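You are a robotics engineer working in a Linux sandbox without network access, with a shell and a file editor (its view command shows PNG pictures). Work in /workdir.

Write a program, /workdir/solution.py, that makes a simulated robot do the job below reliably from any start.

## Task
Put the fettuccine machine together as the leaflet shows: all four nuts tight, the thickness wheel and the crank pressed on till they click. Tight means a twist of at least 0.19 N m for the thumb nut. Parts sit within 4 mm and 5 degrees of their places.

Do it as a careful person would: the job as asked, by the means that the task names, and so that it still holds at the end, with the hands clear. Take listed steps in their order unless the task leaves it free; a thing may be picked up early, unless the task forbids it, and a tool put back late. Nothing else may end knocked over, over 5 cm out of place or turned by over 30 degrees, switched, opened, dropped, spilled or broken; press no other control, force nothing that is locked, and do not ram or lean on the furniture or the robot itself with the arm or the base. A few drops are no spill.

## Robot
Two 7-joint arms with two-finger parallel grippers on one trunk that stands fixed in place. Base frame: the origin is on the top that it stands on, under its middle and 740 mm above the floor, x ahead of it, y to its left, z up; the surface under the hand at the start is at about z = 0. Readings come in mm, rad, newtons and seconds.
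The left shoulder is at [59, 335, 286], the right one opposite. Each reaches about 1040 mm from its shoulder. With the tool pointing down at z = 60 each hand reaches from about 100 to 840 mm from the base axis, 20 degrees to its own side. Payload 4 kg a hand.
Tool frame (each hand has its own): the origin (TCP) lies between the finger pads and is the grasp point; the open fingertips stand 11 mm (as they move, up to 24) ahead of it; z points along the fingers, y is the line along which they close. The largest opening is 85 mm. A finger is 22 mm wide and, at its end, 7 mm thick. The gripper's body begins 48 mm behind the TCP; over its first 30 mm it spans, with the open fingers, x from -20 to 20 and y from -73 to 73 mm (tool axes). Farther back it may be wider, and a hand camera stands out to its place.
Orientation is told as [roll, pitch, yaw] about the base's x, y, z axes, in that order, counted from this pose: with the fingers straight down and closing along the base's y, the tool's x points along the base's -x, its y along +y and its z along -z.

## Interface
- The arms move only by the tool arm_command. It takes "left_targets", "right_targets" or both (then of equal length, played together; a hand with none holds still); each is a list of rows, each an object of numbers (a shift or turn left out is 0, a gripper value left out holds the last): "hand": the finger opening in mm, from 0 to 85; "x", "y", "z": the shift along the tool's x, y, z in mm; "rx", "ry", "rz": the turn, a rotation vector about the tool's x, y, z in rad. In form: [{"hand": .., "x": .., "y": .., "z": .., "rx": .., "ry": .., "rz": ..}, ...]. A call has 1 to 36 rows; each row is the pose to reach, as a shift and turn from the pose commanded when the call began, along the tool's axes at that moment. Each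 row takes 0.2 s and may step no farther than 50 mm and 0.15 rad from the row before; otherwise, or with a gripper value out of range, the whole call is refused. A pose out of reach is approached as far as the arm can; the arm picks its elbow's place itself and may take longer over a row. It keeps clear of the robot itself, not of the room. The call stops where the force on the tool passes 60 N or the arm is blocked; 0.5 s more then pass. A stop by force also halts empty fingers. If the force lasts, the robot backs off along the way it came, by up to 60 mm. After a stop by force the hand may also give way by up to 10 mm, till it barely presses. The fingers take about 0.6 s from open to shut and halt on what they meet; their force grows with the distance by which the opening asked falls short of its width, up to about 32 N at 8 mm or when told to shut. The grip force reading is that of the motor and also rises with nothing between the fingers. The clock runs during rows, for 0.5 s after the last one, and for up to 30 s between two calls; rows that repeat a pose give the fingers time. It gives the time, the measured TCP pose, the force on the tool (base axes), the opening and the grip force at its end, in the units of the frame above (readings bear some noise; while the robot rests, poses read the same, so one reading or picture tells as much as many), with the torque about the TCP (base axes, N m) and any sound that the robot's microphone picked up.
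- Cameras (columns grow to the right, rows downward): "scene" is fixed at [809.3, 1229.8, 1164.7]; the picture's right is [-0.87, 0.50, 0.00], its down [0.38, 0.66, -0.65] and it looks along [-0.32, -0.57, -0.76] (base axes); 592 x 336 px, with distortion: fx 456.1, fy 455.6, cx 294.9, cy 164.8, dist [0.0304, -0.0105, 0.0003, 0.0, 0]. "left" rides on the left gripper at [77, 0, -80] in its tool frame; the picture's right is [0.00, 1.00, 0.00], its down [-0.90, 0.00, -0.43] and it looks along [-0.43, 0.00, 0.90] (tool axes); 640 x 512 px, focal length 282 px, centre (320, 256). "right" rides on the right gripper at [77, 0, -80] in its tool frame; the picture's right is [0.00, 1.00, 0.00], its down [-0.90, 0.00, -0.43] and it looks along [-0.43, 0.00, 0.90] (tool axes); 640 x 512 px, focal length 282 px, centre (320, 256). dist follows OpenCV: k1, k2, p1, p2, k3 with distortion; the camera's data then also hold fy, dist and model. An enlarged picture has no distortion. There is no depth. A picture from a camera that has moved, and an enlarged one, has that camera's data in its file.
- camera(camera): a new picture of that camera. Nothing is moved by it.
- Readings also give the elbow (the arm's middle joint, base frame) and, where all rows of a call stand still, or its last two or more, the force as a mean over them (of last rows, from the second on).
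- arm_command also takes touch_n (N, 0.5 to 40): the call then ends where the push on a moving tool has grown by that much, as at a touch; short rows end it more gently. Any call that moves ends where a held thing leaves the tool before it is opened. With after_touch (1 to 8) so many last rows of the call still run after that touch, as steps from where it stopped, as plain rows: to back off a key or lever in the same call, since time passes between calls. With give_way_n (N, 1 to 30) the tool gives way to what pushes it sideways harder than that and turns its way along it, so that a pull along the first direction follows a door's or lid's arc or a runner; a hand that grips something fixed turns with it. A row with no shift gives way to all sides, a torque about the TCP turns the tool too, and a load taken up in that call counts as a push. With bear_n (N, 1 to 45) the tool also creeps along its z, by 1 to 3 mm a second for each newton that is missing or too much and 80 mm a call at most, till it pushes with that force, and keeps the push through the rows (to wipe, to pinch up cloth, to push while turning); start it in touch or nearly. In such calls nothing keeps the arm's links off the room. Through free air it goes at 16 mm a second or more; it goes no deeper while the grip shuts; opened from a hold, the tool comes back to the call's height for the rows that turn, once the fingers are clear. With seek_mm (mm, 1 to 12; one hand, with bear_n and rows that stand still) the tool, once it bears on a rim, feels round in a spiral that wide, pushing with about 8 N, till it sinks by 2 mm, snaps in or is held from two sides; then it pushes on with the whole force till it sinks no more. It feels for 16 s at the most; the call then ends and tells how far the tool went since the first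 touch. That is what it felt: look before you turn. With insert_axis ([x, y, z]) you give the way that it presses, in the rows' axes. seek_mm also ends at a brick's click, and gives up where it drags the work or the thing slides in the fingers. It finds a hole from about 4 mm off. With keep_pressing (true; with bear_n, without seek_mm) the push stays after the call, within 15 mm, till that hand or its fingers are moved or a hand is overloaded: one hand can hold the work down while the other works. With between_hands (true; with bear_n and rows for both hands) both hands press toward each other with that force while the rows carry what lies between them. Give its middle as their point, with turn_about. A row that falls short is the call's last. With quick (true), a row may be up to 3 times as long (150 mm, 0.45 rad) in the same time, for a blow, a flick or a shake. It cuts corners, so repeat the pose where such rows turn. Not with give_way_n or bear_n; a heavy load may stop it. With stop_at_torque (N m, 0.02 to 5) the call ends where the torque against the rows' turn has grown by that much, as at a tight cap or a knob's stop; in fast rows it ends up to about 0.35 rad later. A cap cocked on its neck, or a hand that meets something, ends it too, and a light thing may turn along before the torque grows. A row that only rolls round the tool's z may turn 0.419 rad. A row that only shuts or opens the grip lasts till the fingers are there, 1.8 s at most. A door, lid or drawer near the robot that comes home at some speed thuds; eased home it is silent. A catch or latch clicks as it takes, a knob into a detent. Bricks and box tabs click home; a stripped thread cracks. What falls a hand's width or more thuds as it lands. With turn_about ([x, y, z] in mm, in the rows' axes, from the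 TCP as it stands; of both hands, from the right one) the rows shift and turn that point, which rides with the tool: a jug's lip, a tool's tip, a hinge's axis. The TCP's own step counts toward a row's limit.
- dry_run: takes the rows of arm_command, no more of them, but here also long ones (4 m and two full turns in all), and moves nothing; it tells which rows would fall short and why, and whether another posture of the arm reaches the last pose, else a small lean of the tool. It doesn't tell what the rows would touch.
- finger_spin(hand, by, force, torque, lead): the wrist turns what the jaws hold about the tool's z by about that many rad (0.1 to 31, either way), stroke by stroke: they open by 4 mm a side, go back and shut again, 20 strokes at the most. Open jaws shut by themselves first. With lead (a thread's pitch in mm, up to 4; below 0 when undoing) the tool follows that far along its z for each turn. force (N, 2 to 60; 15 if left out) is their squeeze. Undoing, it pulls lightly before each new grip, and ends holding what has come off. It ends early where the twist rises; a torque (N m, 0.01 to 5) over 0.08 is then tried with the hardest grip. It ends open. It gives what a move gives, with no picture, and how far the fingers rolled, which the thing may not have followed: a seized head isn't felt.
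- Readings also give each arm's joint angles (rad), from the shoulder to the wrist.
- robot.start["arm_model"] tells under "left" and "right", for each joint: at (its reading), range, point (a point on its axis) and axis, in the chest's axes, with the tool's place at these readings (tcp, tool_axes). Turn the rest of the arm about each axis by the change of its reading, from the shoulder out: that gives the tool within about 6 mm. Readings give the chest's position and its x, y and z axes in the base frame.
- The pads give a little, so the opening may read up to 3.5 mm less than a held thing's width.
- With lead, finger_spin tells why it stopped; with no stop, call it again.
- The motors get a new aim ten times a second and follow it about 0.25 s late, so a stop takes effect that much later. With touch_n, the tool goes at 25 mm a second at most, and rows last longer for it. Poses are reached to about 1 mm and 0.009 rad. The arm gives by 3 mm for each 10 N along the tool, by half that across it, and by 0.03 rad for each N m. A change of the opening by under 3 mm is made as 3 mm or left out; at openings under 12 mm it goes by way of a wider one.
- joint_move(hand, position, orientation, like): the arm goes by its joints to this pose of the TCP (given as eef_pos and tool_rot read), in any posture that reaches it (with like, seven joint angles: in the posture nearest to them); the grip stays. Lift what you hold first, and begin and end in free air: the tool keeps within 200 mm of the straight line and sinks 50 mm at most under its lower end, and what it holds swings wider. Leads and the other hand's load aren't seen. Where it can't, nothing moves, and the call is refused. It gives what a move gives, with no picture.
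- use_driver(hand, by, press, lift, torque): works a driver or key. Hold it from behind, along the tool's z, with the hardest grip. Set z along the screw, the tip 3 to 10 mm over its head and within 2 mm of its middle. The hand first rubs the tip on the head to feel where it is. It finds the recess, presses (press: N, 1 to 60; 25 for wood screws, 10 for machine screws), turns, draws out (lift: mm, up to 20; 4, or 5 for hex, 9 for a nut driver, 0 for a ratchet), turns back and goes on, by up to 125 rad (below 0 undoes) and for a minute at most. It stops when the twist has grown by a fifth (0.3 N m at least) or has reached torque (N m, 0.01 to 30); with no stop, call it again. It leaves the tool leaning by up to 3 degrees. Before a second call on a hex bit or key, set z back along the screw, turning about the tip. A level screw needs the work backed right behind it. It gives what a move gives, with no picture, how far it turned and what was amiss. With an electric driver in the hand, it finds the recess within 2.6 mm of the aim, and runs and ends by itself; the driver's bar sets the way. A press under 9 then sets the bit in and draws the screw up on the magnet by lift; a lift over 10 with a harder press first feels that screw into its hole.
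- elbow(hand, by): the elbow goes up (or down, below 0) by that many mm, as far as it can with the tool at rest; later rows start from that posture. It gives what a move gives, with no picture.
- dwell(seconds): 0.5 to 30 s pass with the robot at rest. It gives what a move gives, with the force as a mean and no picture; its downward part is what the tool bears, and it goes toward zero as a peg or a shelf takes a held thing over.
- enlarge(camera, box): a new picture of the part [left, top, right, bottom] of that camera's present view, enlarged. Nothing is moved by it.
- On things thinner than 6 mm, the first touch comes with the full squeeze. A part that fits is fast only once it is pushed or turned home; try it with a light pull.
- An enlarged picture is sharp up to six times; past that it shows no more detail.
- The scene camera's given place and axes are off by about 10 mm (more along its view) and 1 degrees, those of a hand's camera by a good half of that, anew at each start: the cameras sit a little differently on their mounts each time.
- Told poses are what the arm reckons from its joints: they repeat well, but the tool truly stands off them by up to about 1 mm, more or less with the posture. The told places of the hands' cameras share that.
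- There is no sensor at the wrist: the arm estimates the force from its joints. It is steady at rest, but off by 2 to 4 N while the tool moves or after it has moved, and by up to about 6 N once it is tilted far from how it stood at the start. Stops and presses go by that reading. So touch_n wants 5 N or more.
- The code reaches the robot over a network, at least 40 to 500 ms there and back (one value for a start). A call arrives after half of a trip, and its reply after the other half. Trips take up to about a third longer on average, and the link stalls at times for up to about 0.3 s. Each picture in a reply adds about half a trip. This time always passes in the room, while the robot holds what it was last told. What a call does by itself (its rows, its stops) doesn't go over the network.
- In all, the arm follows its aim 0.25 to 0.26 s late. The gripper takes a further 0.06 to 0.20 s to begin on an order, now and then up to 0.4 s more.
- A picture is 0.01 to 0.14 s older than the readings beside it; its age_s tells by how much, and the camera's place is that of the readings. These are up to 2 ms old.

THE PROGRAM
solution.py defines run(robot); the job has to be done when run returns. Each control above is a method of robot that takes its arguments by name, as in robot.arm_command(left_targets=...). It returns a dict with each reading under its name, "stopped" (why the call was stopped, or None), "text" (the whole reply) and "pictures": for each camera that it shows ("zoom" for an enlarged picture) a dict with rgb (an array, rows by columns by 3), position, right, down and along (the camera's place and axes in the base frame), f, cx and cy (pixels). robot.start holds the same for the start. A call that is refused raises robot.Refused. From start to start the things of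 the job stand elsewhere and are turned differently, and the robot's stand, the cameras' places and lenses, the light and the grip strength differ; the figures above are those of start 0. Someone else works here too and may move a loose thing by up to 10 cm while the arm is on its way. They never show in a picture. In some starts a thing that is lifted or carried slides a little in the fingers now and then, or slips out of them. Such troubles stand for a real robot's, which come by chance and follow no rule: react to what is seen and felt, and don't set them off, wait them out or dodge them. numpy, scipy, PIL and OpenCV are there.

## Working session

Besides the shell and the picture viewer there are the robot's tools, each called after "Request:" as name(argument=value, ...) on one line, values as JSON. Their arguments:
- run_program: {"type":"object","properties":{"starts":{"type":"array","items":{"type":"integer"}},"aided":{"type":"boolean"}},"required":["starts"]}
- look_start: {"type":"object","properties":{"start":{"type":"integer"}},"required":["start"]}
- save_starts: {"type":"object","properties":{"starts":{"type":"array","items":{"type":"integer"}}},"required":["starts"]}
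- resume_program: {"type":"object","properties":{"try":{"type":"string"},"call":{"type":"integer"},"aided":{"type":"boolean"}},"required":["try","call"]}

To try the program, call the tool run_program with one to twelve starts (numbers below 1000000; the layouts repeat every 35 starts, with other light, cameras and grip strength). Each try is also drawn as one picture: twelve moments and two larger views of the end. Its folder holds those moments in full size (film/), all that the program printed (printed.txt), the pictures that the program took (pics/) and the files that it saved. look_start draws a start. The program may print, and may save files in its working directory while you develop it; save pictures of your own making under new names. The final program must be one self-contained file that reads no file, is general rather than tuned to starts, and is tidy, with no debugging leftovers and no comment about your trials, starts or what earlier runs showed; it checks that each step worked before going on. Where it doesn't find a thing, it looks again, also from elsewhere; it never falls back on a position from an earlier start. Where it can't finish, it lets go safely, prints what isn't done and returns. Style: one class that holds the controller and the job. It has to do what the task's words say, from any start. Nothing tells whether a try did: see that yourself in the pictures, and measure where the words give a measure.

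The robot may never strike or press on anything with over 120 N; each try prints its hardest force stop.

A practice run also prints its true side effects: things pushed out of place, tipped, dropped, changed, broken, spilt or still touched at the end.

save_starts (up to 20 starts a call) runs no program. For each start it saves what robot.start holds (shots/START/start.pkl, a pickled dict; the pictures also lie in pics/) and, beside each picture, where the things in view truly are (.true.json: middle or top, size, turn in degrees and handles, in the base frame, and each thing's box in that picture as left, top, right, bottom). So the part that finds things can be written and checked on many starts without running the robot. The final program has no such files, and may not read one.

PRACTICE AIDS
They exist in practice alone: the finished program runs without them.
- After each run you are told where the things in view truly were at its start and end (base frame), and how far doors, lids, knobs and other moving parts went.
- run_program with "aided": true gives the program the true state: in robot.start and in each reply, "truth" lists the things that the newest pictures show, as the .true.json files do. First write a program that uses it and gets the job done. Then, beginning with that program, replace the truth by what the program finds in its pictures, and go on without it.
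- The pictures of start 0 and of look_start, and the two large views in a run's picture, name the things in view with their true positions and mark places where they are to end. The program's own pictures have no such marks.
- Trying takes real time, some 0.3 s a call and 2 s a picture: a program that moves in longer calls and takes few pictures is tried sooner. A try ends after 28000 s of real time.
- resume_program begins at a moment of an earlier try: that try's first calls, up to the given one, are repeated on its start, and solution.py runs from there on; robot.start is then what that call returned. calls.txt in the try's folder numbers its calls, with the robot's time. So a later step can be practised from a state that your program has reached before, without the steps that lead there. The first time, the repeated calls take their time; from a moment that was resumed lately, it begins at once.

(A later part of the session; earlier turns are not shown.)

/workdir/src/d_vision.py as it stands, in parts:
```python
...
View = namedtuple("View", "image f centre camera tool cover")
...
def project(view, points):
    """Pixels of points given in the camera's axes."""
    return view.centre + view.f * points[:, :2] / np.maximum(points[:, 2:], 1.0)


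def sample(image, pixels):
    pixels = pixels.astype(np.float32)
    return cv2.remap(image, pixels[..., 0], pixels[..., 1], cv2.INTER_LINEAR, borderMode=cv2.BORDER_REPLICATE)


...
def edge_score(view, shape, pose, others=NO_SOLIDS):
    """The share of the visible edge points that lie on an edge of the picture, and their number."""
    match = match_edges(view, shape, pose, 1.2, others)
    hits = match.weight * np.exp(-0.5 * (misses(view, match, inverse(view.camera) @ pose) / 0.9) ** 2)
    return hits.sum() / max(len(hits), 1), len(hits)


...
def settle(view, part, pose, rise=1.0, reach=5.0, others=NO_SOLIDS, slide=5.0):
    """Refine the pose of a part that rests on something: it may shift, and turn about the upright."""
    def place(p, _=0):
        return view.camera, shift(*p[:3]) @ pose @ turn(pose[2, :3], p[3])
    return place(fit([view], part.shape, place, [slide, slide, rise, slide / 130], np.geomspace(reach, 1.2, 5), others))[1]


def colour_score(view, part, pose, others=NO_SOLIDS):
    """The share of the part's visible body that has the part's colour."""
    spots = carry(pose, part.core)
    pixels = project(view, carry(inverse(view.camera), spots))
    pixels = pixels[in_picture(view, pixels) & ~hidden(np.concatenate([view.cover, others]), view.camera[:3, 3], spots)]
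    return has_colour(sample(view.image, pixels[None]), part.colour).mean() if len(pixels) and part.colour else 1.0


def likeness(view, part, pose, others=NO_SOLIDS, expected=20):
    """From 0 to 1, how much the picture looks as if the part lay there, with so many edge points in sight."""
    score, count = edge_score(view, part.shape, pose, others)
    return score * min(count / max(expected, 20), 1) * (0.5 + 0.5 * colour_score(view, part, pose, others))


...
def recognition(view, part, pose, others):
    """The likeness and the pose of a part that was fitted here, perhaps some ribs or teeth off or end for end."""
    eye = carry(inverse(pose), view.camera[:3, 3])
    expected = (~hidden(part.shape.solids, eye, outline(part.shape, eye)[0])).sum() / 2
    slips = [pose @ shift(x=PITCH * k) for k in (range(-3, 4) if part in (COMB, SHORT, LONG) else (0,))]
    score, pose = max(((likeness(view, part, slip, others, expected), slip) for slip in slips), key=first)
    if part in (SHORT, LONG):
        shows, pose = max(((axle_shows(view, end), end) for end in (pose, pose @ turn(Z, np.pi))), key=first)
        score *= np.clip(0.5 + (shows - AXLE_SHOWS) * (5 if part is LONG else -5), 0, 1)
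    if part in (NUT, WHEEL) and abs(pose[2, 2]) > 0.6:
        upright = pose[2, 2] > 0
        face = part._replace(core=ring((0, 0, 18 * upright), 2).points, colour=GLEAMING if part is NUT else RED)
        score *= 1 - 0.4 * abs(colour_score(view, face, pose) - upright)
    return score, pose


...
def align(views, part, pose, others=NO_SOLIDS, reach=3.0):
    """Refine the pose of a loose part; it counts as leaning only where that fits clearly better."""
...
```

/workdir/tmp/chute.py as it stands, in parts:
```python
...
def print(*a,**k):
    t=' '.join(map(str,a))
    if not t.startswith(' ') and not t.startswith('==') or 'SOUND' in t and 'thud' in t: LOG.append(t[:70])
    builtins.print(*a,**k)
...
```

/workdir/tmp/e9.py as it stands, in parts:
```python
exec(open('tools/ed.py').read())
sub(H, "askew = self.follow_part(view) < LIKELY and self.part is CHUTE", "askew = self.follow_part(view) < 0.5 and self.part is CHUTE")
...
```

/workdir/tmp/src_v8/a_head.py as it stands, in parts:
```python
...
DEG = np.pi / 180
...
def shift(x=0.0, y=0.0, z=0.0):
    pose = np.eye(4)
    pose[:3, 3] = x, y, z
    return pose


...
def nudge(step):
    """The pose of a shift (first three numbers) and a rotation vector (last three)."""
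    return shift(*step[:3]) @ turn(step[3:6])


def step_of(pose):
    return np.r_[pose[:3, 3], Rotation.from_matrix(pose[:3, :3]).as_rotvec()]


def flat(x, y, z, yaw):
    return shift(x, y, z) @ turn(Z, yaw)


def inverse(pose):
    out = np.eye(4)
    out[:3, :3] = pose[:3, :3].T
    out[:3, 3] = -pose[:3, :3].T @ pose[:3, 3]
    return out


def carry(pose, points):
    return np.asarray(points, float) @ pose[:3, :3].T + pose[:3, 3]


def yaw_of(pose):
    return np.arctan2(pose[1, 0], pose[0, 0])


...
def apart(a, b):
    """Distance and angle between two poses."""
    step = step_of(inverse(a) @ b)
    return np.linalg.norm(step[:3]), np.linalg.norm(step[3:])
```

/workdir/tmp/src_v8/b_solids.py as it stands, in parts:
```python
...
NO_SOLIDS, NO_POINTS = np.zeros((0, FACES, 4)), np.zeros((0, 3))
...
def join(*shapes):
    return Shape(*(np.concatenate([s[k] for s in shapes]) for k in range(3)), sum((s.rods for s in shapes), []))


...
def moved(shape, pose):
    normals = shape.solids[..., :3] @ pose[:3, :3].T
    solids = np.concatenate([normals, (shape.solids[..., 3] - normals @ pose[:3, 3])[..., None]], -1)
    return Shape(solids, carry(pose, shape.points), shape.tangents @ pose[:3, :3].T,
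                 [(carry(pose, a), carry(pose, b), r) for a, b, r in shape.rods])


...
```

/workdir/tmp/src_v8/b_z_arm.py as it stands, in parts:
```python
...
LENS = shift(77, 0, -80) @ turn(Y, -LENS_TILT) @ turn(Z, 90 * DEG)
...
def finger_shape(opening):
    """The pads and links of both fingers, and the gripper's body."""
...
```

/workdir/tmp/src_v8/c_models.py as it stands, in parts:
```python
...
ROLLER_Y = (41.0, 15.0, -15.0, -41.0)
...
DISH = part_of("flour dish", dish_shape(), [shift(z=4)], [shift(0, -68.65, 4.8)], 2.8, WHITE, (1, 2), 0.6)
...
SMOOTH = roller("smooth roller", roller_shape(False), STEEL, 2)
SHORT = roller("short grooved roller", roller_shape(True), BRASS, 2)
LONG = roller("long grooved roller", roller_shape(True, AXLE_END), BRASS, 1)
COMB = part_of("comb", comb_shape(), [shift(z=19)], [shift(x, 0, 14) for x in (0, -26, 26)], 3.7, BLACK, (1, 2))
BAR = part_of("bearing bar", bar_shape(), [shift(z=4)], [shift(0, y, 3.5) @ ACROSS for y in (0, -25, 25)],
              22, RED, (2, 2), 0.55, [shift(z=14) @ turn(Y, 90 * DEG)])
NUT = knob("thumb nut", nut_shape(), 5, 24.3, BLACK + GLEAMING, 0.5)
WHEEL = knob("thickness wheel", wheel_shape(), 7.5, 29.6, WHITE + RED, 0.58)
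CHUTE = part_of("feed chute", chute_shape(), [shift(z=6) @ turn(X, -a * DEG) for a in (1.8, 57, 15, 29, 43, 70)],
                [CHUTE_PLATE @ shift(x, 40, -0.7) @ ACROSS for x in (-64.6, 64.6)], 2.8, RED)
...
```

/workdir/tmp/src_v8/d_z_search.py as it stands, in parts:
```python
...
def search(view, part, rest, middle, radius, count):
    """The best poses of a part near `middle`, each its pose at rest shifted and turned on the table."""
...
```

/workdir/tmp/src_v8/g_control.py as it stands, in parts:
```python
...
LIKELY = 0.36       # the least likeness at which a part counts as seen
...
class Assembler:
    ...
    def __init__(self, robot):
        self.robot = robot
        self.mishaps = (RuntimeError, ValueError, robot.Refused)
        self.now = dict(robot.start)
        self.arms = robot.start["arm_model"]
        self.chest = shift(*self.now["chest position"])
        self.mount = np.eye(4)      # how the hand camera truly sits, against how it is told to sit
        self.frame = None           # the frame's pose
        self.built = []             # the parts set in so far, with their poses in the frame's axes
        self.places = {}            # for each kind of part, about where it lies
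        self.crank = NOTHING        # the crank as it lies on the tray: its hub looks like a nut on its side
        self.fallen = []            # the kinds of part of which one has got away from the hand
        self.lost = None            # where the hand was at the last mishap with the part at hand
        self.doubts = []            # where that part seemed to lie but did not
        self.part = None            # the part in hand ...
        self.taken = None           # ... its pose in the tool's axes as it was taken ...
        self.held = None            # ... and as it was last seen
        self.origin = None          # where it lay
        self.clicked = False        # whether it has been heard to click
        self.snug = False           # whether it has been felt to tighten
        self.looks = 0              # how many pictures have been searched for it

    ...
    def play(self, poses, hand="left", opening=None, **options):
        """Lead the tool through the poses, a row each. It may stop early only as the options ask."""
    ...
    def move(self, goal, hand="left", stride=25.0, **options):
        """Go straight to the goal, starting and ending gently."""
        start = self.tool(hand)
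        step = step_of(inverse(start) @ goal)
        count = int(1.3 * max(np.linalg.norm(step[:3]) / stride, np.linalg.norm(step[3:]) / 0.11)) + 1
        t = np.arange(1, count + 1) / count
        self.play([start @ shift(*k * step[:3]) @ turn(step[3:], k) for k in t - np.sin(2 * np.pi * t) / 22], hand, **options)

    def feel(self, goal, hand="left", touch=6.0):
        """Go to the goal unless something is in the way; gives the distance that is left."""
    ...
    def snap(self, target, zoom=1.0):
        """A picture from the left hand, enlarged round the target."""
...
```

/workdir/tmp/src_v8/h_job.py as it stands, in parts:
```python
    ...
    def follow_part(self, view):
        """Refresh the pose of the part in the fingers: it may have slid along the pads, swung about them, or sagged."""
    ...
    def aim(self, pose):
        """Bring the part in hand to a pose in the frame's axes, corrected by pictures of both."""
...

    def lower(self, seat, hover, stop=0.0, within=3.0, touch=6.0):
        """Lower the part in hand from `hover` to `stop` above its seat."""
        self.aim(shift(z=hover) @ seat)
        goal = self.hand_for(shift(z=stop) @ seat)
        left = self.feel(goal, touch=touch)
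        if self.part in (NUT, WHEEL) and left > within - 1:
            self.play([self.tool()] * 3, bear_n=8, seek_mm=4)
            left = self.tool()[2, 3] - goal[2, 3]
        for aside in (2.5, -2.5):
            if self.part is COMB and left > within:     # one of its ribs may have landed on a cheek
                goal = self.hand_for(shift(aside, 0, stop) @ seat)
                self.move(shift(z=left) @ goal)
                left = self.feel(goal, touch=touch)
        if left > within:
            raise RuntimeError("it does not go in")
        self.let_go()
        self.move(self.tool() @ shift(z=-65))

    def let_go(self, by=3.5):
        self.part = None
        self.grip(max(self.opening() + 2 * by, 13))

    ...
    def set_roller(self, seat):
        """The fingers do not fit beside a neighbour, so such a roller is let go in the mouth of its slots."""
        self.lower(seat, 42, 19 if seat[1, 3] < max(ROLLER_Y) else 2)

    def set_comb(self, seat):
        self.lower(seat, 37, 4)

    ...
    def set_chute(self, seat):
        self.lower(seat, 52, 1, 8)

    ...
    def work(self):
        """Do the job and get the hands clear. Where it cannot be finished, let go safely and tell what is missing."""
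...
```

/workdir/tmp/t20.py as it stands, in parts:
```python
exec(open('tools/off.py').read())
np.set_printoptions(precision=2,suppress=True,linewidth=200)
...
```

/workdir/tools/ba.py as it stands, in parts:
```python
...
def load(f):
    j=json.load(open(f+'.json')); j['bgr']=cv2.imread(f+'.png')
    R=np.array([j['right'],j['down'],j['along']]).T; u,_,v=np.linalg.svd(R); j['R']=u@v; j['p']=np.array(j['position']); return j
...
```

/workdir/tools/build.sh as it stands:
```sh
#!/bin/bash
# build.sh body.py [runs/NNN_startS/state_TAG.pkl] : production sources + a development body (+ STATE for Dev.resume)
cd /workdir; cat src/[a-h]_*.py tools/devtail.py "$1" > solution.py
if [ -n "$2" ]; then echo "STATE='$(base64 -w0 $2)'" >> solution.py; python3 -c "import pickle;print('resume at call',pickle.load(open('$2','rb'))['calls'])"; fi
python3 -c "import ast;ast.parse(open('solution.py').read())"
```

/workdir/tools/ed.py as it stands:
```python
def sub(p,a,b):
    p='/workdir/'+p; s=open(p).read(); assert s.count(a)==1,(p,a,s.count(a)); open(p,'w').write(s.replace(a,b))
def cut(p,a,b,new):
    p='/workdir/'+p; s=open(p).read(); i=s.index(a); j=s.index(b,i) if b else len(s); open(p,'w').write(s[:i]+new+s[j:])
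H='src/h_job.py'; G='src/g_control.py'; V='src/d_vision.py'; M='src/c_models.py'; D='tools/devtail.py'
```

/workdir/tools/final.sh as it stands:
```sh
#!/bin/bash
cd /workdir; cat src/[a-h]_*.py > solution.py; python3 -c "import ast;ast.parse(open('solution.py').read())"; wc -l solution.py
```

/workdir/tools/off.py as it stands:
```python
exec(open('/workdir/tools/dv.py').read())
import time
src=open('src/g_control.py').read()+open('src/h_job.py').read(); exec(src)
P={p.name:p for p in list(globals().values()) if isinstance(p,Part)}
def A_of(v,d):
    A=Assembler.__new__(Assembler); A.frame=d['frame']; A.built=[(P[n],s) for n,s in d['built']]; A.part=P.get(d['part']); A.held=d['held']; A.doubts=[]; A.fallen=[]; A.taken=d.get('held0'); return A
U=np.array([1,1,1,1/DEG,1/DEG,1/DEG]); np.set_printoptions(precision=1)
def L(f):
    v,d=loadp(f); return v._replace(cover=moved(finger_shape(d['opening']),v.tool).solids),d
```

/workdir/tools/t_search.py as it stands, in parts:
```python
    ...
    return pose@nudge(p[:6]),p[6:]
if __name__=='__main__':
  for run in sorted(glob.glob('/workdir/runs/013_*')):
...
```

View /workdir/tmp/m2.png

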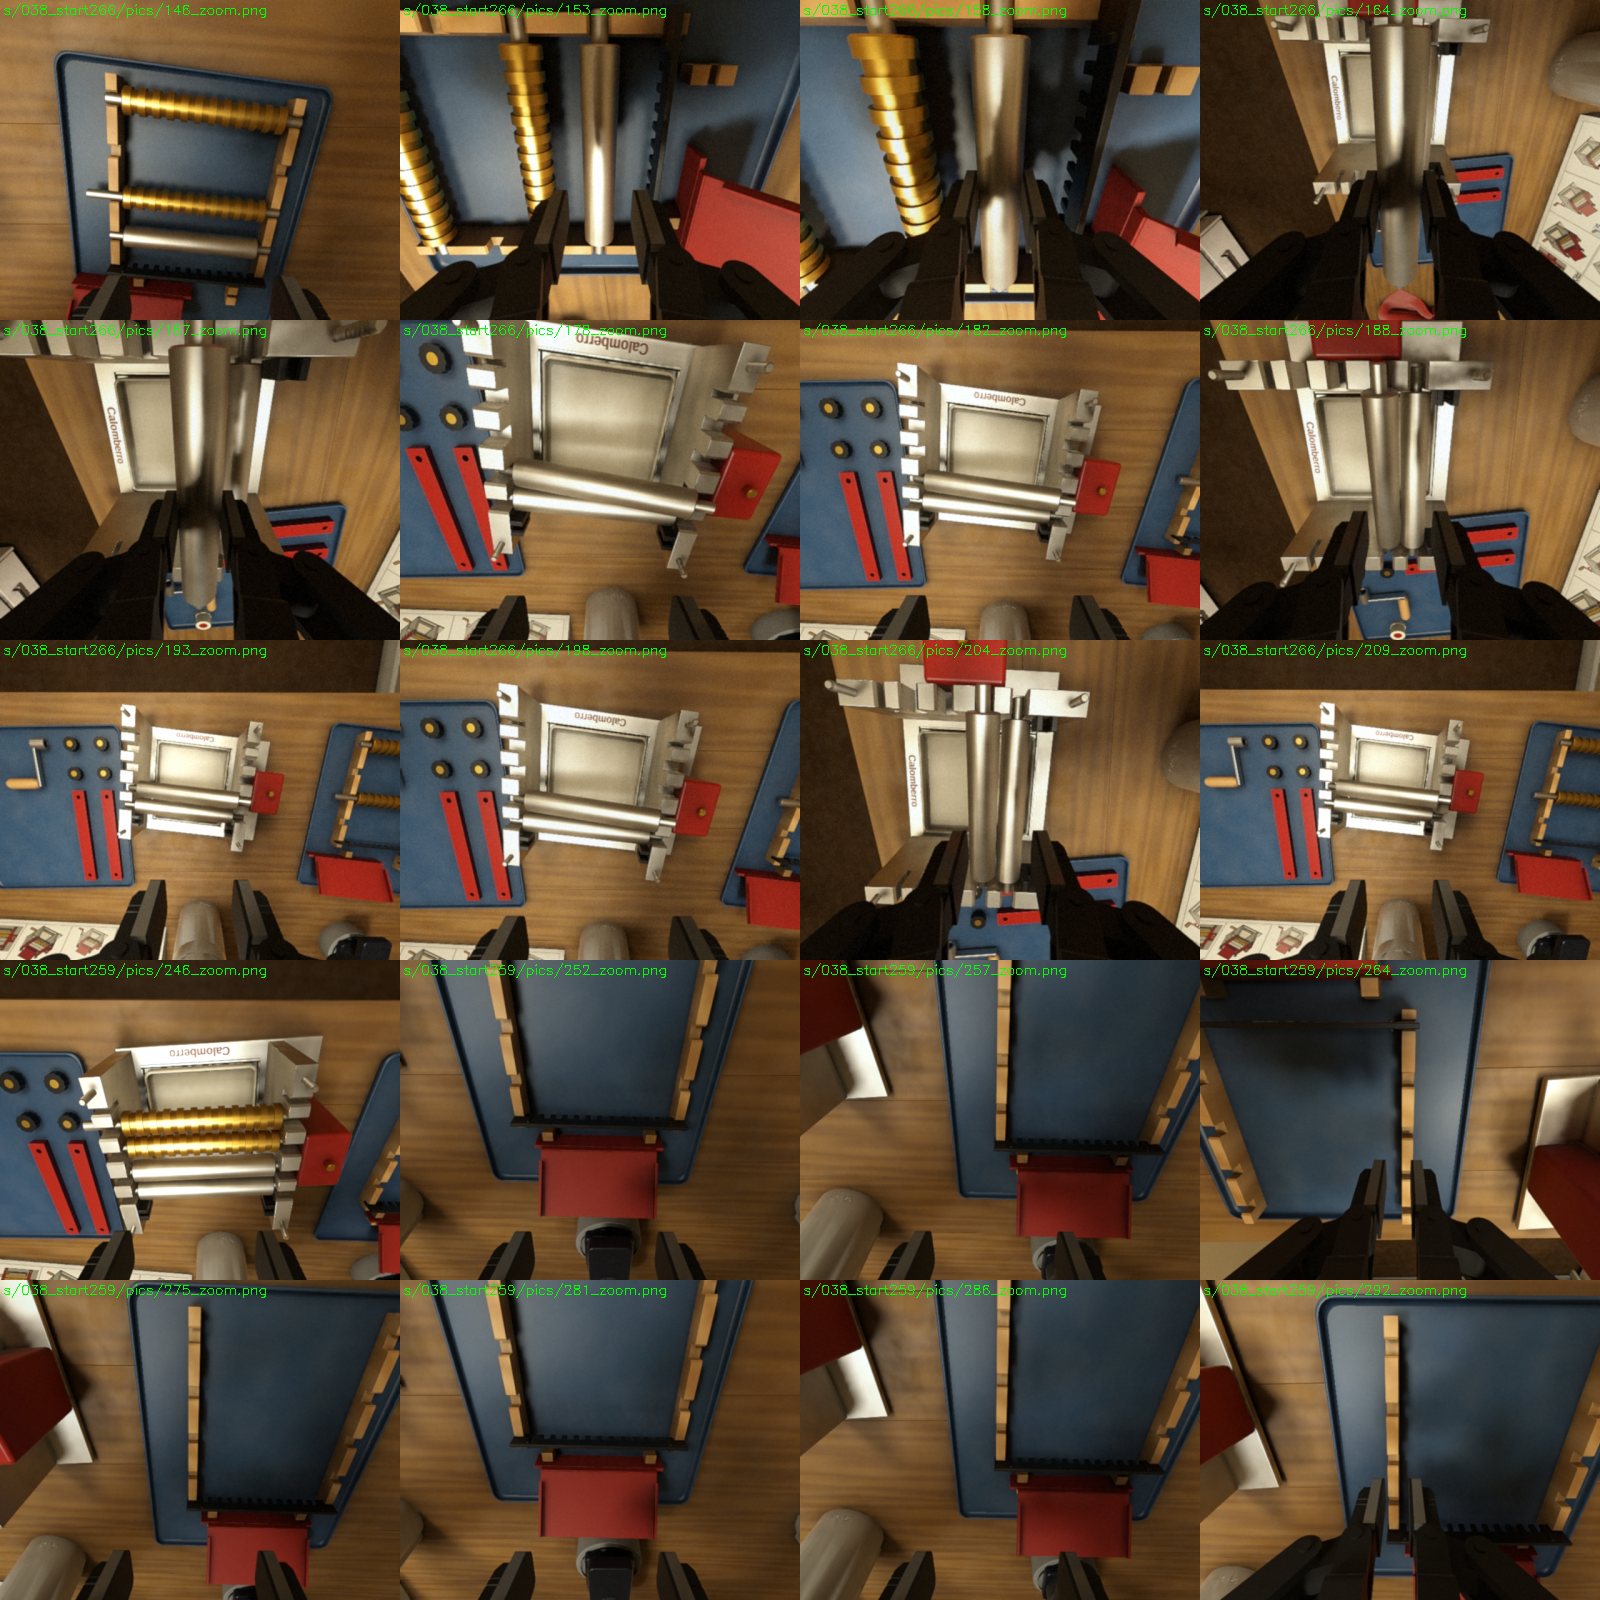

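```bash
cd /workdir && cat > tmp/t21.py <<'EOF'
exec(open('tools/off.py').read())
import json
np.set_printoptions(precision=1,suppress=True,linewidth=200)
def V(f):
    j=json.load(open(f+'.json')); rgb=cv2.imread(f+'.png')[...,::-1]
    cam=shift(*j['position']); cam[:3,:3]=Rotation.from_matrix(np.transpose([j[k] for k in ('right','down','along')])).as_matrix()
    tool=cam@inverse(LENS)
    return View(cv2.GaussianBlur(rgb.astype(np.float32),(0,0),0.8),j['f'],np.array([j['cx'],j['cy']])-0.5,cam,tool,moved(finger_shape(60),tool).solids)
if __name__=='__main__':
  for n,mid in ((252,(196,12,0)),(257,(240,95,0))):
    v=V('runs/038_start259/pics/%d_zoom'%n)
    true=flat(197,12,19,89*DEG)
    best=max(((recognition(v,COMB,align([v],COMB,settle(v,COMB,shift(dx,dy)@true,3)),NO_SOLIDS)) for dx in (-8,0,8) for dy in (-6,0,6)),key=first)
    print(n,'true',round(best[0],2),best[1][:3,3],'edge',edge_score(v,COMB.shape,best[1]),'col %.2f'%colour_score(v,COMB,best[1]))
    px=project(v,carry(inverse(v.camera),carry(best[1],COMB.core))); print(' rgb',np.median(sample(v.image,px[None])[0],0), 'img mean',v.image.mean())
    for s,pose in search(v,COMB,COMB.rests[0],mid,130,10):
        p=align([v],COMB,settle(v,COMB,pose,3)); sc,p=recognition(v,COMB,p,NO_SOLIDS)
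        print('   %.2f'%s,pose[:3,3],'%.0f'%(yaw_of(pose)/DEG),'-> %.2f'%sc,p[:3,3],'%.0f'%(yaw_of(p)/DEG),'edge %.2f %d'%edge_score(v,COMB.shape,p),'col %.2f'%colour_score(v,COMB,p))
EOF
time python3 tmp/t21.py; grep -h "spot comb" runs/03[67]_start*/printed.txt | awk '{print $4}' | sort | tr '\n' ' '
```

```text
252 true 0.32 [188.3  15.8  15.9] edge (np.float64(0.33268530521422524), 431) col 0.95
 rgb [13.8 12.5 11.5] img mean 58.940983
   0.53 [190.  16.  19.] 88 -> 0.33 [188.4  15.8  16. ] 88 edge 0.33 431 col 0.95
   0.45 [190.  28.  19.] 88 -> 0.32 [188.8  15.6  17. ] 88 edge 0.33 431 col 0.95
   0.40 [190. -10.  19.] 90 -> 0.31 [189.5  15.6  18.1] 88 edge 0.32 431 col 0.95
   0.36 [168.  88.  19.] 178 -> 0.16 [209.6  87.4  18.2] 178 edge 0.21 385 col 0.51
   0.35 [142.  88.  19.] 0 -> 0.13 [167.2  89.9  19.4] -0 edge 0.20 427 col 0.25
   0.35 [192.  54.  19.] 87 -> 0.31 [189.2  15.7  17.6] 88 edge 0.32 431 col 0.95
   0.34 [192. -34.  19.] 92 -> 0.25 [189.8   2.8  19.6] 89 edge 0.27 432 col 0.88
   0.34 [216.  84.  19.] 0 -> 0.15 [202.7  85.4  19.1] -0 edge 0.20 396 col 0.47
   0.34 [188. -52.  19.] 88 -> 0.23 [188.7 -10.4  18. ] 88 edge 0.26 432 col 0.79
   0.33 [214. -58.  19.] 0 -> 0.12 [216.7 -57.3  17.7] -1 edge 0.17 379 col 0.43
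257 true 0.27 [188.4  16.1  17.3] edge (np.float64(0.27462102000781297), 440) col 0.96
 rgb [10.4 10.2  8.8] img mean 61.252262
   0.55 [188.  17.  19.] 88 -> 0.27 [188.5  16.1  17.3] 88 edge 0.27 440 col 0.96
   0.48 [190.  95.  19.] 178 -> 0.32 [233.7  94.6  18. ] 179 edge 0.41 347 col 0.58
   0.47 [146.  85.  19.] 6 -> 0.19 [145.   85.2  19.2] 6 edge 0.29 408 col 0.35
   0.47 [256.  93.  19.] 178 -> 0.48 [294.2  93.3  18.1] 179 edge 0.55 252 col 0.74
   0.45 [214.  93.  19.] 0 -> 0.40 [254.   94.2  19. ] -1 edge 0.47 335 col 0.68
   0.45 [188.  -9.  19.] 88 -> 0.26 [188.8  16.1  18.1] 88 edge 0.26 440 col 0.96
   0.44 [256. 105.  19.] 178 -> 0.33 [268.5 104.1  18.9] 178 edge 0.54 309 col 0.22
   0.40 [216. 105.  19.] 0 -> 0.26 [254.8 108.1  18.9] -2 edge 0.46 334 col 0.12
   0.38 [188. -33.  19.] 90 -> 0.21 [188.4   3.2  18.2] 88 edge 0.22 447 col 0.90
   0.37 [204. 109.  19.] 177 -> 0.22 [242.6 108.4  19.8] 178 edge 0.42 344 col 0.05
0.40 0.42 0.42 0.43 0.44 0.45 0.47 0.47 0.48 0.49 0.49 0.50 0.50 0.51 0.52 0.53 0.55 0.55 0.55 0.56 0.56 0.57 0.57 0.57 0.58 0.59 real	0m6.339s
user	0m6.452s
sys	0m0.208s
```

```bash
cd /workdir && cat > tmp/t22.py <<'EOF'
exec(open('tmp/t21.py').read().split("if __name__")[0])
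import re
def lit(v,m): return v._replace(image=v.image*max(1,m/v.image.mean()))
for run in sorted(glob.glob('runs/03[67]_start*')):
    txt=open(run+'/printed.txt').read()
    m=re.findall(r'v(\d\d\d) spot comb (\S+) \[(.*?)\] \[(.*?)\]',txt)
    n,s,p,r=m[0]; n=int(n)
    pose=nudge(np.r_[np.array(p.split(),float),np.array(r.split(),float)*DEG])
    f=glob.glob(run+'/v%03d*.pkl'%n)[0][:-4]; v,d=L(f)
    g=glob.glob(run+'/v%03d*.pkl'%(n+1))[0][:-4]; c,_=L(g)
    p2=align([v,c],COMB,pose,NO_SOLIDS,7)
    print(run[5:].ljust(12),s,'mean %3.0f'%v.image.mean(),'col %.2f'%colour_score(v,COMB,pose),'edge',['%.2f'%edge_score(lit(v,m),COMB.shape,pose)[0] for m in (0,110,150)],
      g[-4:],'mean %3.0f'%c.image.mean(),'col %.2f'%colour_score(c,COMB,p2),['%.2f'%edge_score(lit(c,m),COMB.shape,p2)[0] for m in (0,110,150)])
for n,poses in ((252,[flat(188.4,15.8,16,88*DEG)]),(257,[flat(188.5,16.1,17.3,88*DEG),flat(294.2,93.3,18.1,179*DEG),flat(254,94.2,19,-DEG)])):
    v=V('runs/038_start259/pics/%d_zoom'%n)
    for p in poses:
        p=align([v],COMB,p); print(n,p[:3,3],'col %.2f'%colour_score(v,COMB,p),['%.2f'%edge_score(lit(v,m),COMB.shape,p)[0] for m in (0,110,150)])
EOF
time python3 tmp/t22.py
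```

```text
036_start211 0.56 mean  70 col 0.93 edge ['0.58', '0.69', '0.74'] pick mean  74 col 1.00 ['0.67', '0.70', '0.72']
036_start212 0.59 mean  66 col 0.92 edge ['0.61', '0.71', '0.76'] pick mean  69 col 0.99 ['0.70', '0.74', '0.76']
036_start218 0.55 mean  48 col 0.96 edge ['0.56', '0.74', '0.77'] pick mean  51 col 1.00 ['0.70', '0.77', '0.79']
036_start220 0.49 mean  67 col 0.96 edge ['0.50', '0.64', '0.71'] pick mean  64 col 0.99 ['0.72', '0.77', '0.79']
036_start222 0.57 mean  68 col 0.92 edge ['0.59', '0.70', '0.75'] pick mean  68 col 1.00 ['0.66', '0.71', '0.73']
036_start223 0.45 mean  65 col 0.85 edge ['0.49', '0.61', '0.66'] pick mean  67 col 0.97 ['0.61', '0.69', '0.72']
036_start224 0.42 mean  66 col 0.95 edge ['0.43', '0.59', '0.66'] pick mean  68 col 0.99 ['0.73', '0.79', '0.81']
036_start225 0.55 mean  61 col 0.94 edge ['0.57', '0.70', '0.75'] pick mean  61 col 1.00 ['0.67', '0.72', '0.74']
036_start226 0.52 mean  70 col 0.90 edge ['0.55', '0.67', '0.72'] pick mean  70 col 0.99 ['0.67', '0.73', '0.75']
036_start227 0.58 mean  66 col 0.93 edge ['0.60', '0.72', '0.76'] pick mean  62 col 0.99 ['0.68', '0.74', '0.76']
036_start228 0.57 mean  69 col 0.92 edge ['0.59', '0.70', '0.75'] pick mean  73 col 0.95 ['0.67', '0.72', '0.75']
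036_start229 0.53 mean  55 col 0.94 edge ['0.54', '0.70', '0.75'] pick mean  62 col 0.99 ['0.68', '0.73', '0.76']
037_start11  0.43 mean  70 col 0.95 edge ['0.45', '0.58', '0.66'] pick mean  65 col 1.00 ['0.63', '0.72', '0.75']
037_start21  0.47 mean  66 col 0.95 edge ['0.48', '0.62', '0.69'] pick mean  61 col 1.00 ['0.73', '0.80', '0.82']
037_start22  0.40 mean  47 col 0.98 edge ['0.41', '0.66', '0.72'] pick mean  53 col 0.99 ['0.66', '0.75', '0.78']
037_start220 0.47 mean  61 col 0.96 edge ['0.47', '0.65', '0.72'] pick mean  69 col 1.00 ['0.74', '0.78', '0.79']
037_start224 0.44 mean  70 col 0.95 edge ['0.45', '0.59', '0.67'] pick mean  77 col 0.99 ['0.71', '0.75', '0.77']
037_start24  0.42 mean  65 col 0.95 edge ['0.43', '0.59', '0.66'] pick mean  68 col 0.99 ['0.63', '0.69', '0.71']
037_start25  0.56 mean  78 col 0.83 edge ['0.60', '0.68', '0.73'] pick mean  79 col 0.99 ['0.70', '0.73', '0.75']
037_start30  0.51 mean  78 col 0.90 edge ['0.53', '0.63', '0.70'] pick mean  75 col 0.99 ['0.74', '0.79', '0.81']
037_start33  0.57 mean  59 col 0.93 edge ['0.59', '0.72', '0.77'] pick mean  63 col 0.99 ['0.67', '0.74', '0.76']
037_start34  0.48 mean  77 col 0.93 edge ['0.50', '0.60', '0.67'] pick mean  86 col 1.00 ['0.68', '0.72', '0.74']
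037_start4   0.50 mean  59 col 0.96 edge ['0.51', '0.67', '0.72'] pick mean  52 col 1.00 ['0.64', '0.73', '0.75']
037_start6   0.55 mean  73 col 0.95 edge ['0.56', '0.67', '0.72'] pick mean  68 col 1.00 ['0.63', '0.71', '0.74']
252 [188.2  15.8  15.7] col 0.95 ['0.33', '0.51', '0.59']
257 [188.4  16.1  17.2] col 0.95 ['0.27', '0.45', '0.54']
257 [295.4  93.2  17.6] col 0.76 ['0.55', '0.58', '0.59']
257 [255.2  94.2  18.3] col 0.69 ['0.48', '0.52', '0.53']
real	0m5.376s
user	0m5.331s
sys	0m0.161s
```

```bash
cd /workdir && python3 - <<'EOF'
import glob,re
for run in sorted(glob.glob('runs/037_start*')):
    t=open(run+'/printed.txt').read()
    out=[]
    for blk in t.split('== MARK ')[1:]:
        m=re.findall(r' hand (\S+) \[.*?\] TRUE-EST \[(.*?)\]',blk)
        if m: out.append(blk[3:8]+' '+'%.1f'%float(m[-1][1].split()[1]))
    print(run[5:].ljust(12),' | '.join(out))
EOF
```

```text
037_start11  flour 0.1 | smoot 0.4 | smoot 1.1 | short 0.4 | long  -0.1 | comb  0.2 | feed  -0.1
037_start21  flour 0.4 | smoot 0.3 | smoot 0.4 | short 0.2 | long  0.3 | comb  0.1 | feed  -0.2
037_start22  flour 0.7 | smoot 0.6 | smoot -0.2 | short -0.2 | long  0.0 | comb  0.6 | feed  -0.0
037_start220 flour -0.5 | smoot -0.4 | smoot -0.5 | short -1.1 | long  -0.2 | comb  -1.4 | feed  -0.7
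037_start224 flour 0.2 | smoot -1.1 | smoot -0.8 | short 0.6 | long  -0.5 | comb  0.3 | feed  0.3
037_start24  flour -0.7 | smoot 0.2 | smoot -0.1 | short 0.4 | long  -0.8 | comb  -0.7 | feed  -0.7
037_start25  flour 1.2 | smoot 1.4 | smoot 0.8 | short 1.0 | long  0.5 | comb  0.3 | feed  -0.1
037_start30  flour -0.2 | smoot 0.9 | smoot -0.5 | short -0.5 | long  0.2 | comb  -0.2 | feed  -0.7
037_start33  flour 0.9 | smoot 1.6 | smoot 0.0 | short 1.0 | long  1.2 | comb  0.8 | feed  -0.4
037_start34  flour 0.5 | smoot -0.3 | smoot 0.0 | short -0.4 | long  -0.2 | comb  -0.0 | feed  -0.3
037_start4   flour -0.3 | smoot 1.0 | smoot 0.9 | short -0.3 | long  1.2 | comb  1.4 | feed  -0.4
037_start6   flour -0.6 | smoot -0.9 | smoot -1.3 | short 0.0 | long  -0.3 | comb  -1.2 | feed  -0.5
```

```bash
cd /workdir && cat > tmp/e10.py <<'EOF'
exec(open('tools/ed.py').read())
sub(V, """    if part in (SHORT, LONG):
        shows, pose""", """    if part is COMB:        # black on a dark tray: its edges are faint, and only its colour tells it from a rail of the rack
        lit = view._replace(image=view.image * max(150 / float(view.image.mean()), 1))
        score = likeness(lit, part._replace(colour=()), pose, others, expected) * colour_score(view, part, pose, others) ** 2
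    if part in (SHORT, LONG):
        shows, pose""")
s=open(H).read()
a=s.index("    def lower(self"); b=s.index("    def let_go(")
s=s[:a]+'''    def lower(self, seat, hover, stop=0.0, within=3.0, touch=6.0, walls=None):
        """Lower the part in hand from `hover` to `stop` above its seat.

        A long part comes between two walls at the height `walls`. There it is rocked lengthwise, so that no end stays on top.
        """
        self.aim(shift(z=hover) @ seat)
        if walls:
            rocking = [(2.0 * (-1) ** k, walls + 2 - k) for k in range(8)] + [(0, walls - 6)]
            self.play([self.hand_for(shift(x, 0, z) @ seat) for x, z in rocking for _ in range(2)], touch_n=14)
        goal = self.hand_for(shift(z=stop) @ seat)
        left = self.feel(goal, touch=touch)
        if self.part in (NUT, WHEEL) and left > within - 1:
            self.play([self.tool()] * 3, bear_n=8, seek_mm=4)
            left = self.tool()[2, 3] - goal[2, 3]
        if left > within or self.part is CHUTE and not self.stands_in(seat):
            raise RuntimeError("it does not go in")
        self.let_go()
        self.move(self.tool() @ shift(z=-65))

    def stands_in(self, seat):
        """Whether the part in hand is seen at its seat: an end that catches turns it in the fingers almost unfelt."""
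        view = self.snap((self.tool() @ self.held)[:3, 3], 1.1)
        seen = self.follow_part(view) > LIKELY
        distance, angle = apart(self.frame @ seat, view.tool @ self.held)
        return seen and distance < 9 and angle < 7 * DEG

'''+s[b:]
open(H,'w').write(s)
sub(H,"self.lower(seat, 42, 19 if seat[1, 3] < max(ROLLER_Y) else 2)","self.lower(seat, 42, 19 if seat[1, 3] < max(ROLLER_Y) else 2, walls=34)")
sub(H,"self.lower(seat, 37, 4)","self.lower(seat, 37, 4, walls=27)")
sub(H,"self.lower(seat, 52, 1, 8)","self.lower(seat, 52, 1, 8, walls=43)")
EOF
python3 tmp/e10.py && python3 tmp/t21.py | grep -E "true|->" | cut -c1-90 | sed -n '1,4p;12,17p'
cat > tmp/rock.py <<'EOF'

import builtins
LOG=[]
def print(*a,**k):
    t=' '.join(map(str,a))
    if not t.startswith(' ') and not t.startswith('==') or 'SOUND' in t and 'thud' in t: LOG.append(t[:70])
    builtins.print(*a,**k)
def finish():
    builtins.print(' '*2400); builtins.print(' | '.join(LOG)[-600:])
class Quick(Dev):
    def steps(self):
        for s in super().steps():
            if s[0] in (DISH, SMOOTH, COMB, BAR, CHUTE): yield s
    def call(self, control, **k):
        if self.now['time'] > 760 and not getattr(self, 'over', 0):
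            self.over = 1; raise LookupError('test time over')
        return super().call(control, **k)
    def find(self, part):
        self.looks = max(self.looks, 28)
        return super().find(part)
    def hand_for(self, pose):
        bias = {CHUTE.name: 1.5, SMOOTH.name: 2.3, COMB.name: 2.0}.get(self.part and self.part.name, 0) * self.sign
        return super().hand_for(shift(bias) @ pose)
    def stands_in(self, seat):
        r = super().stands_in(seat)
        print('stands', r, step_of(inverse(self.frame @ seat) @ self.tool() @ self.held) * U); return r
def run(robot):
    A=Quick(robot); A.sign = (1, -1, 1, -1, 0)[int(abs(robot.start['left_eef_pos'][0]) * 10) % 5]; print('bias', A.sign)
    A.work()
    finish()
EOF
tools/build.sh tmp/rock.py && python3 -c "import solution"
```

```text
252 true 0.53 [188.3  15.8  15.9] edge (np.float64(0.33268530521422524), 431) col 0.95
   0.53 [190.  16.  19.] 88 -> 0.54 [188.4  15.8  16. ] 88 edge 0.33 431 col 0.95
   0.45 [190.  28.  19.] 88 -> 0.53 [188.8  15.6  17. ] 88 edge 0.33 431 col 0.95
   0.40 [190. -10.  19.] 90 -> 0.51 [189.5  15.6  18.1] 88 edge 0.32 431 col 0.95
257 true 0.49 [188.4  16.1  17.3] edge (np.float64(0.27462102000781297), 440) col 0.96
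   0.55 [188.  17.  19.] 88 -> 0.49 [188.5  16.1  17.3] 88 edge 0.27 440 col 0.96
   0.48 [190.  95.  19.] 178 -> 0.15 [233.7  94.6  18. ] 179 edge 0.41 347 col 0.58
   0.47 [146.  85.  19.] 6 -> 0.05 [145.   85.2  19.2] 6 edge 0.29 408 col 0.35
   0.47 [256.  93.  19.] 178 -> 0.33 [294.2  93.3  18.1] 179 edge 0.55 252 col 0.74
   0.45 [214.  93.  19.] 0 -> 0.24 [254.   94.2  19. ] -1 edge 0.47 335 col 0.68
```

Request:
run_program(starts=[259,265,266,272,267,255,270,268,274,273], aided=true)

```text
start 259: the program ran to its end; ended at 568 s after 292 calls; force stops 0; side effects: none; picture: runs/039_start259/film.png
truly, at the start (base frame, mm): pasta machine frame middle [297.0, 340.0, 75.0], turned 126.0 degrees; long grooved roller middle [284.0, 22.0, 24.0], turned 174.0 degrees; short grooved roller middle [378.0, 8.0, 24.0], turned 173.0 degrees; smooth roller middle [331.0, 9.0, 24.0], turned 173.0 degrees; smooth roller middle [237.0, 11.0, 24.0], turned 173.0 degrees; scraper comb middle [197.0, 12.0, 32.0], turned 88.0 degrees; feed chute middle [136.0, 14.0, 51.0], turned 88.0 degrees; flour dish middle [190.0, 722.0, 13.0], turned 90.0 degrees; bearing bar middle [207.0, 545.0, 11.0], turned 90.0 degrees; bearing bar middle [207.0, 600.0, 11.0], turned 90.0 degrees; thumb nut middle [330.0, 545.0, 13.0], turned 90.0 degrees; thumb nut middle [330.0, 600.0, 13.0], turned 90.0 degrees; thumb nut middle [382.0, 545.0, 13.0], turned 90.0 degrees; thumb nut middle [382.0, 600.0, 13.0], turned 90.0 degrees; thickness wheel middle [279.0, 839.0, 10.0], turned 86.0 degrees; hand crank middle [348.0, 690.0, 14.0], turned 180.0 degrees
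truly, at the end (base frame, mm): pasta machine frame middle [328.0, 342.0, 75.0], turned 97.0 degrees; long grooved roller middle [284.0, 22.0, 24.0], turned 177.0 degrees; short grooved roller middle [378.0, 8.0, 24.0], turned 176.0 degrees; smooth roller middle [284.0, 359.0, 102.0], turned -173.0 degrees; smooth roller middle [310.0, 362.0, 102.0], turned -173.0 degrees; scraper comb middle [387.0, 371.0, 110.0], turned 96.0 degrees; feed chute middle [234.0, 353.0, 141.0], turned 97.0 degrees; flour dish middle [327.0, 364.0, 21.0], turned 97.0 degrees; bearing bar middle [316.0, 450.0, 132.0], turned 97.0 degrees; bearing bar middle [335.0, 276.0, 132.0], turned 96.0 degrees; thumb nut middle [330.0, 545.0, 13.0], turned 90.0 degrees; thumb nut middle [330.0, 600.0, 13.0], turned 90.0 degrees; thumb nut middle [382.0, 545.0, 13.0], turned 90.0 degrees; thumb nut middle [382.0, 600.0, 13.0], turned 90.0 degrees; thickness wheel middle [279.0, 839.0, 10.0], turned 86.0 degrees; hand crank middle [348.0, 690.0, 14.0], turned 180.0 degrees
                                                                                                                                                                                                                                                                                                                                                                                                                                                                                                                                                                                                                                                                                                                                                                                                                                                                                                                                                                                                                                                                                                                                                                                                                                                                                                                                                                                            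                                                                                                                                                                                                                                                                                                                                                                                                                                                                                                                                                                                                                                                                                                                                                                                                                                                                                                                                                                                                                                                                        
bias 1 | flour dish: it is no longer where it was | stands True [ 1.3  0.3  1.7  0.6 -0.   0. ] | The machine is put together.

start 265: the program ran to its end; ended at 603 s after 293 calls; force stops 0; side effects: none; picture: runs/039_start265/film.png
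truly, at the start (base frame, mm): pasta machine frame middle [365.0, 297.0, 75.0], turned 72.0 degrees; long grooved roller middle [327.0, -40.0, 24.0], turned 164.0 degrees; short grooved roller middle [416.0, -71.0, 24.0], turned 163.0 degrees; smooth roller middle [370.0, -62.0, 24.0], turned 163.0 degrees; smooth roller middle [278.0, -42.0, 24.0], turned 163.0 degrees; scraper comb middle [239.0, -34.0, 32.0], turned 78.0 degrees; feed chute middle [180.0, -21.0, 51.0], turned 78.0 degrees; flour dish middle [240.0, 671.0, 13.0], turned 89.0 degrees; bearing bar middle [255.0, 494.0, 11.0], turned 89.0 degrees; bearing bar middle [256.0, 549.0, 11.0], turned 89.0 degrees; thumb nut middle [378.0, 492.0, 13.0], turned 89.0 degrees; thumb nut middle [379.0, 547.0, 13.0], turned 89.0 degrees; thumb nut middle [430.0, 492.0, 13.0], turned 89.0 degrees; thumb nut middle [431.0, 547.0, 13.0], turned 89.0 degrees; thickness wheel middle [388.0, 718.0, 14.0], turned 53.0 degrees; hand crank middle [398.0, 637.0, 14.0], turned 179.0 degrees
truly, at the end (base frame, mm): pasta machine frame middle [352.0, 294.0, 75.0], turned 84.0 degrees; long grooved roller middle [327.0, -40.0, 24.0], turned 166.0 degrees; short grooved roller middle [416.0, -71.0, 24.0], turned 165.0 degrees; smooth roller middle [314.0, 318.0, 102.0], turned 173.0 degrees; smooth roller middle [340.0, 315.0, 102.0], turned 173.0 degrees; scraper comb middle [416.0, 307.0, 110.0], turned 84.0 degrees; feed chute middle [264.0, 324.0, 141.0], turned 84.0 degrees; flour dish middle [355.0, 316.0, 21.0], turned 83.0 degrees; bearing bar middle [344.0, 228.0, 132.0], turned 84.0 degrees; bearing bar middle [364.0, 401.0, 132.0], turned 84.0 degrees; thumb nut middle [378.0, 492.0, 13.0], turned 89.0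 degrees; thumb nut middle [379.0, 547.0, 13.0], turned 89.0 degrees; thumb nut middle [430.0, 492.0, 13.0], turned 89.0 degrees; thumb nut middle [431.0, 547.0, 13.0], turned 89.0 degrees; thickness wheel middle [388.0, 718.0, 14.0], turned 53.0 degrees; hand crank middle [398.0, 637.0, 14.0], turned 179.0 degrees
                                                                                                                                                                                                                                                                                                                                                                                                                                                                                                                                                                                                                                                                                                                                                                                                                                                                                                                                                                                                                                                                                                                                                                                                                                                                                                                                                                                                                                                                                                                                                                                                                                                                                                                                                                                                                                                                                                                                                                                                                                                                                                                                                                   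                                                                                                                                                                                                                                                                                                           
bias -1 | feed chute: it does not go in | stands True [-1.2  0.4  1.2  0.2 -0.  -0.5] | The machine is put together.

start 266: the program ran to its end; ended at 561 s after 289 calls; force stops 0; side effects: none; picture: runs/039_start266/film.png
truly, at the start (base frame, mm): pasta machine frame middle [318.0, 288.0, 75.0], turned 17.0 degrees; long grooved roller middle [322.0, -32.0, 24.0], turned 173.0 degrees; short grooved roller middle [415.0, -54.0, 24.0], turned 172.0 degrees; smooth roller middle [368.0, -49.0, 24.0], turned 172.0 degrees; smooth roller middle [274.0, -39.0, 24.0], turned 172.0 degrees; scraper comb middle [235.0, -35.0, 32.0], turned 84.0 degrees; feed chute middle [182.0, 40.0, 51.0], turned 84.0 degrees; flour dish middle [240.0, 672.0, 13.0], turned 90.0 degrees; bearing bar middle [257.0, 495.0, 11.0], turned 90.0 degrees; bearing bar middle [257.0, 550.0, 11.0], turned 90.0 degrees; thumb nut middle [380.0, 495.0, 13.0], turned 90.0 degrees; thumb nut middle [380.0, 550.0, 13.0], turned 90.0 degrees; thumb nut middle [432.0, 495.0, 13.0], turned 90.0 degrees; thumb nut middle [432.0, 550.0, 13.0], turned 90.0 degrees; thickness wheel middle [385.0, 721.0, 14.0], turned -106.0 degrees; hand crank middle [398.0, 640.0, 14.0], turned 180.0 degrees
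truly, at the end (base frame, mm): pasta machine frame middle [350.0, 328.0, 75.0], turned 84.0 degrees; long grooved roller middle [322.0, -33.0, 24.0], turned 172.0 degrees; short grooved roller middle [415.0, -54.0, 24.0], turned 171.0 degrees; smooth roller middle [312.0, 352.0, 102.0], turned 173.0 degrees; smooth roller middle [337.0, 349.0, 102.0], turned 173.0 degrees; scraper comb middle [414.0, 341.0, 110.0], turned 84.0 degrees; feed chute middle [262.0, 356.0, 141.0], turned 84.0 degrees; flour dish middle [353.0, 348.0, 21.0], turned 84.0 degrees; bearing bar middle [361.0, 435.0, 132.0], turned -96.0 degrees; bearing bar middle [344.0, 261.0, 132.0], turned 84.0 degrees; thumb nut middle [374.0, 510.0, 13.0], turned 91.0 degrees; thumb nut middle [373.0, 565.0, 13.0], turned 90.0 degrees; thumb nut middle [426.0, 511.0, 13.0], turned 90.0 degrees; thumb nut middle [425.0, 565.0, 13.0], turned 90.0 degrees; thickness wheel middle [377.0, 735.0, 14.0], turned -106.0 degrees; hand crank middle [391.0, 654.0, 14.0], turned -180.0 degrees
put together.
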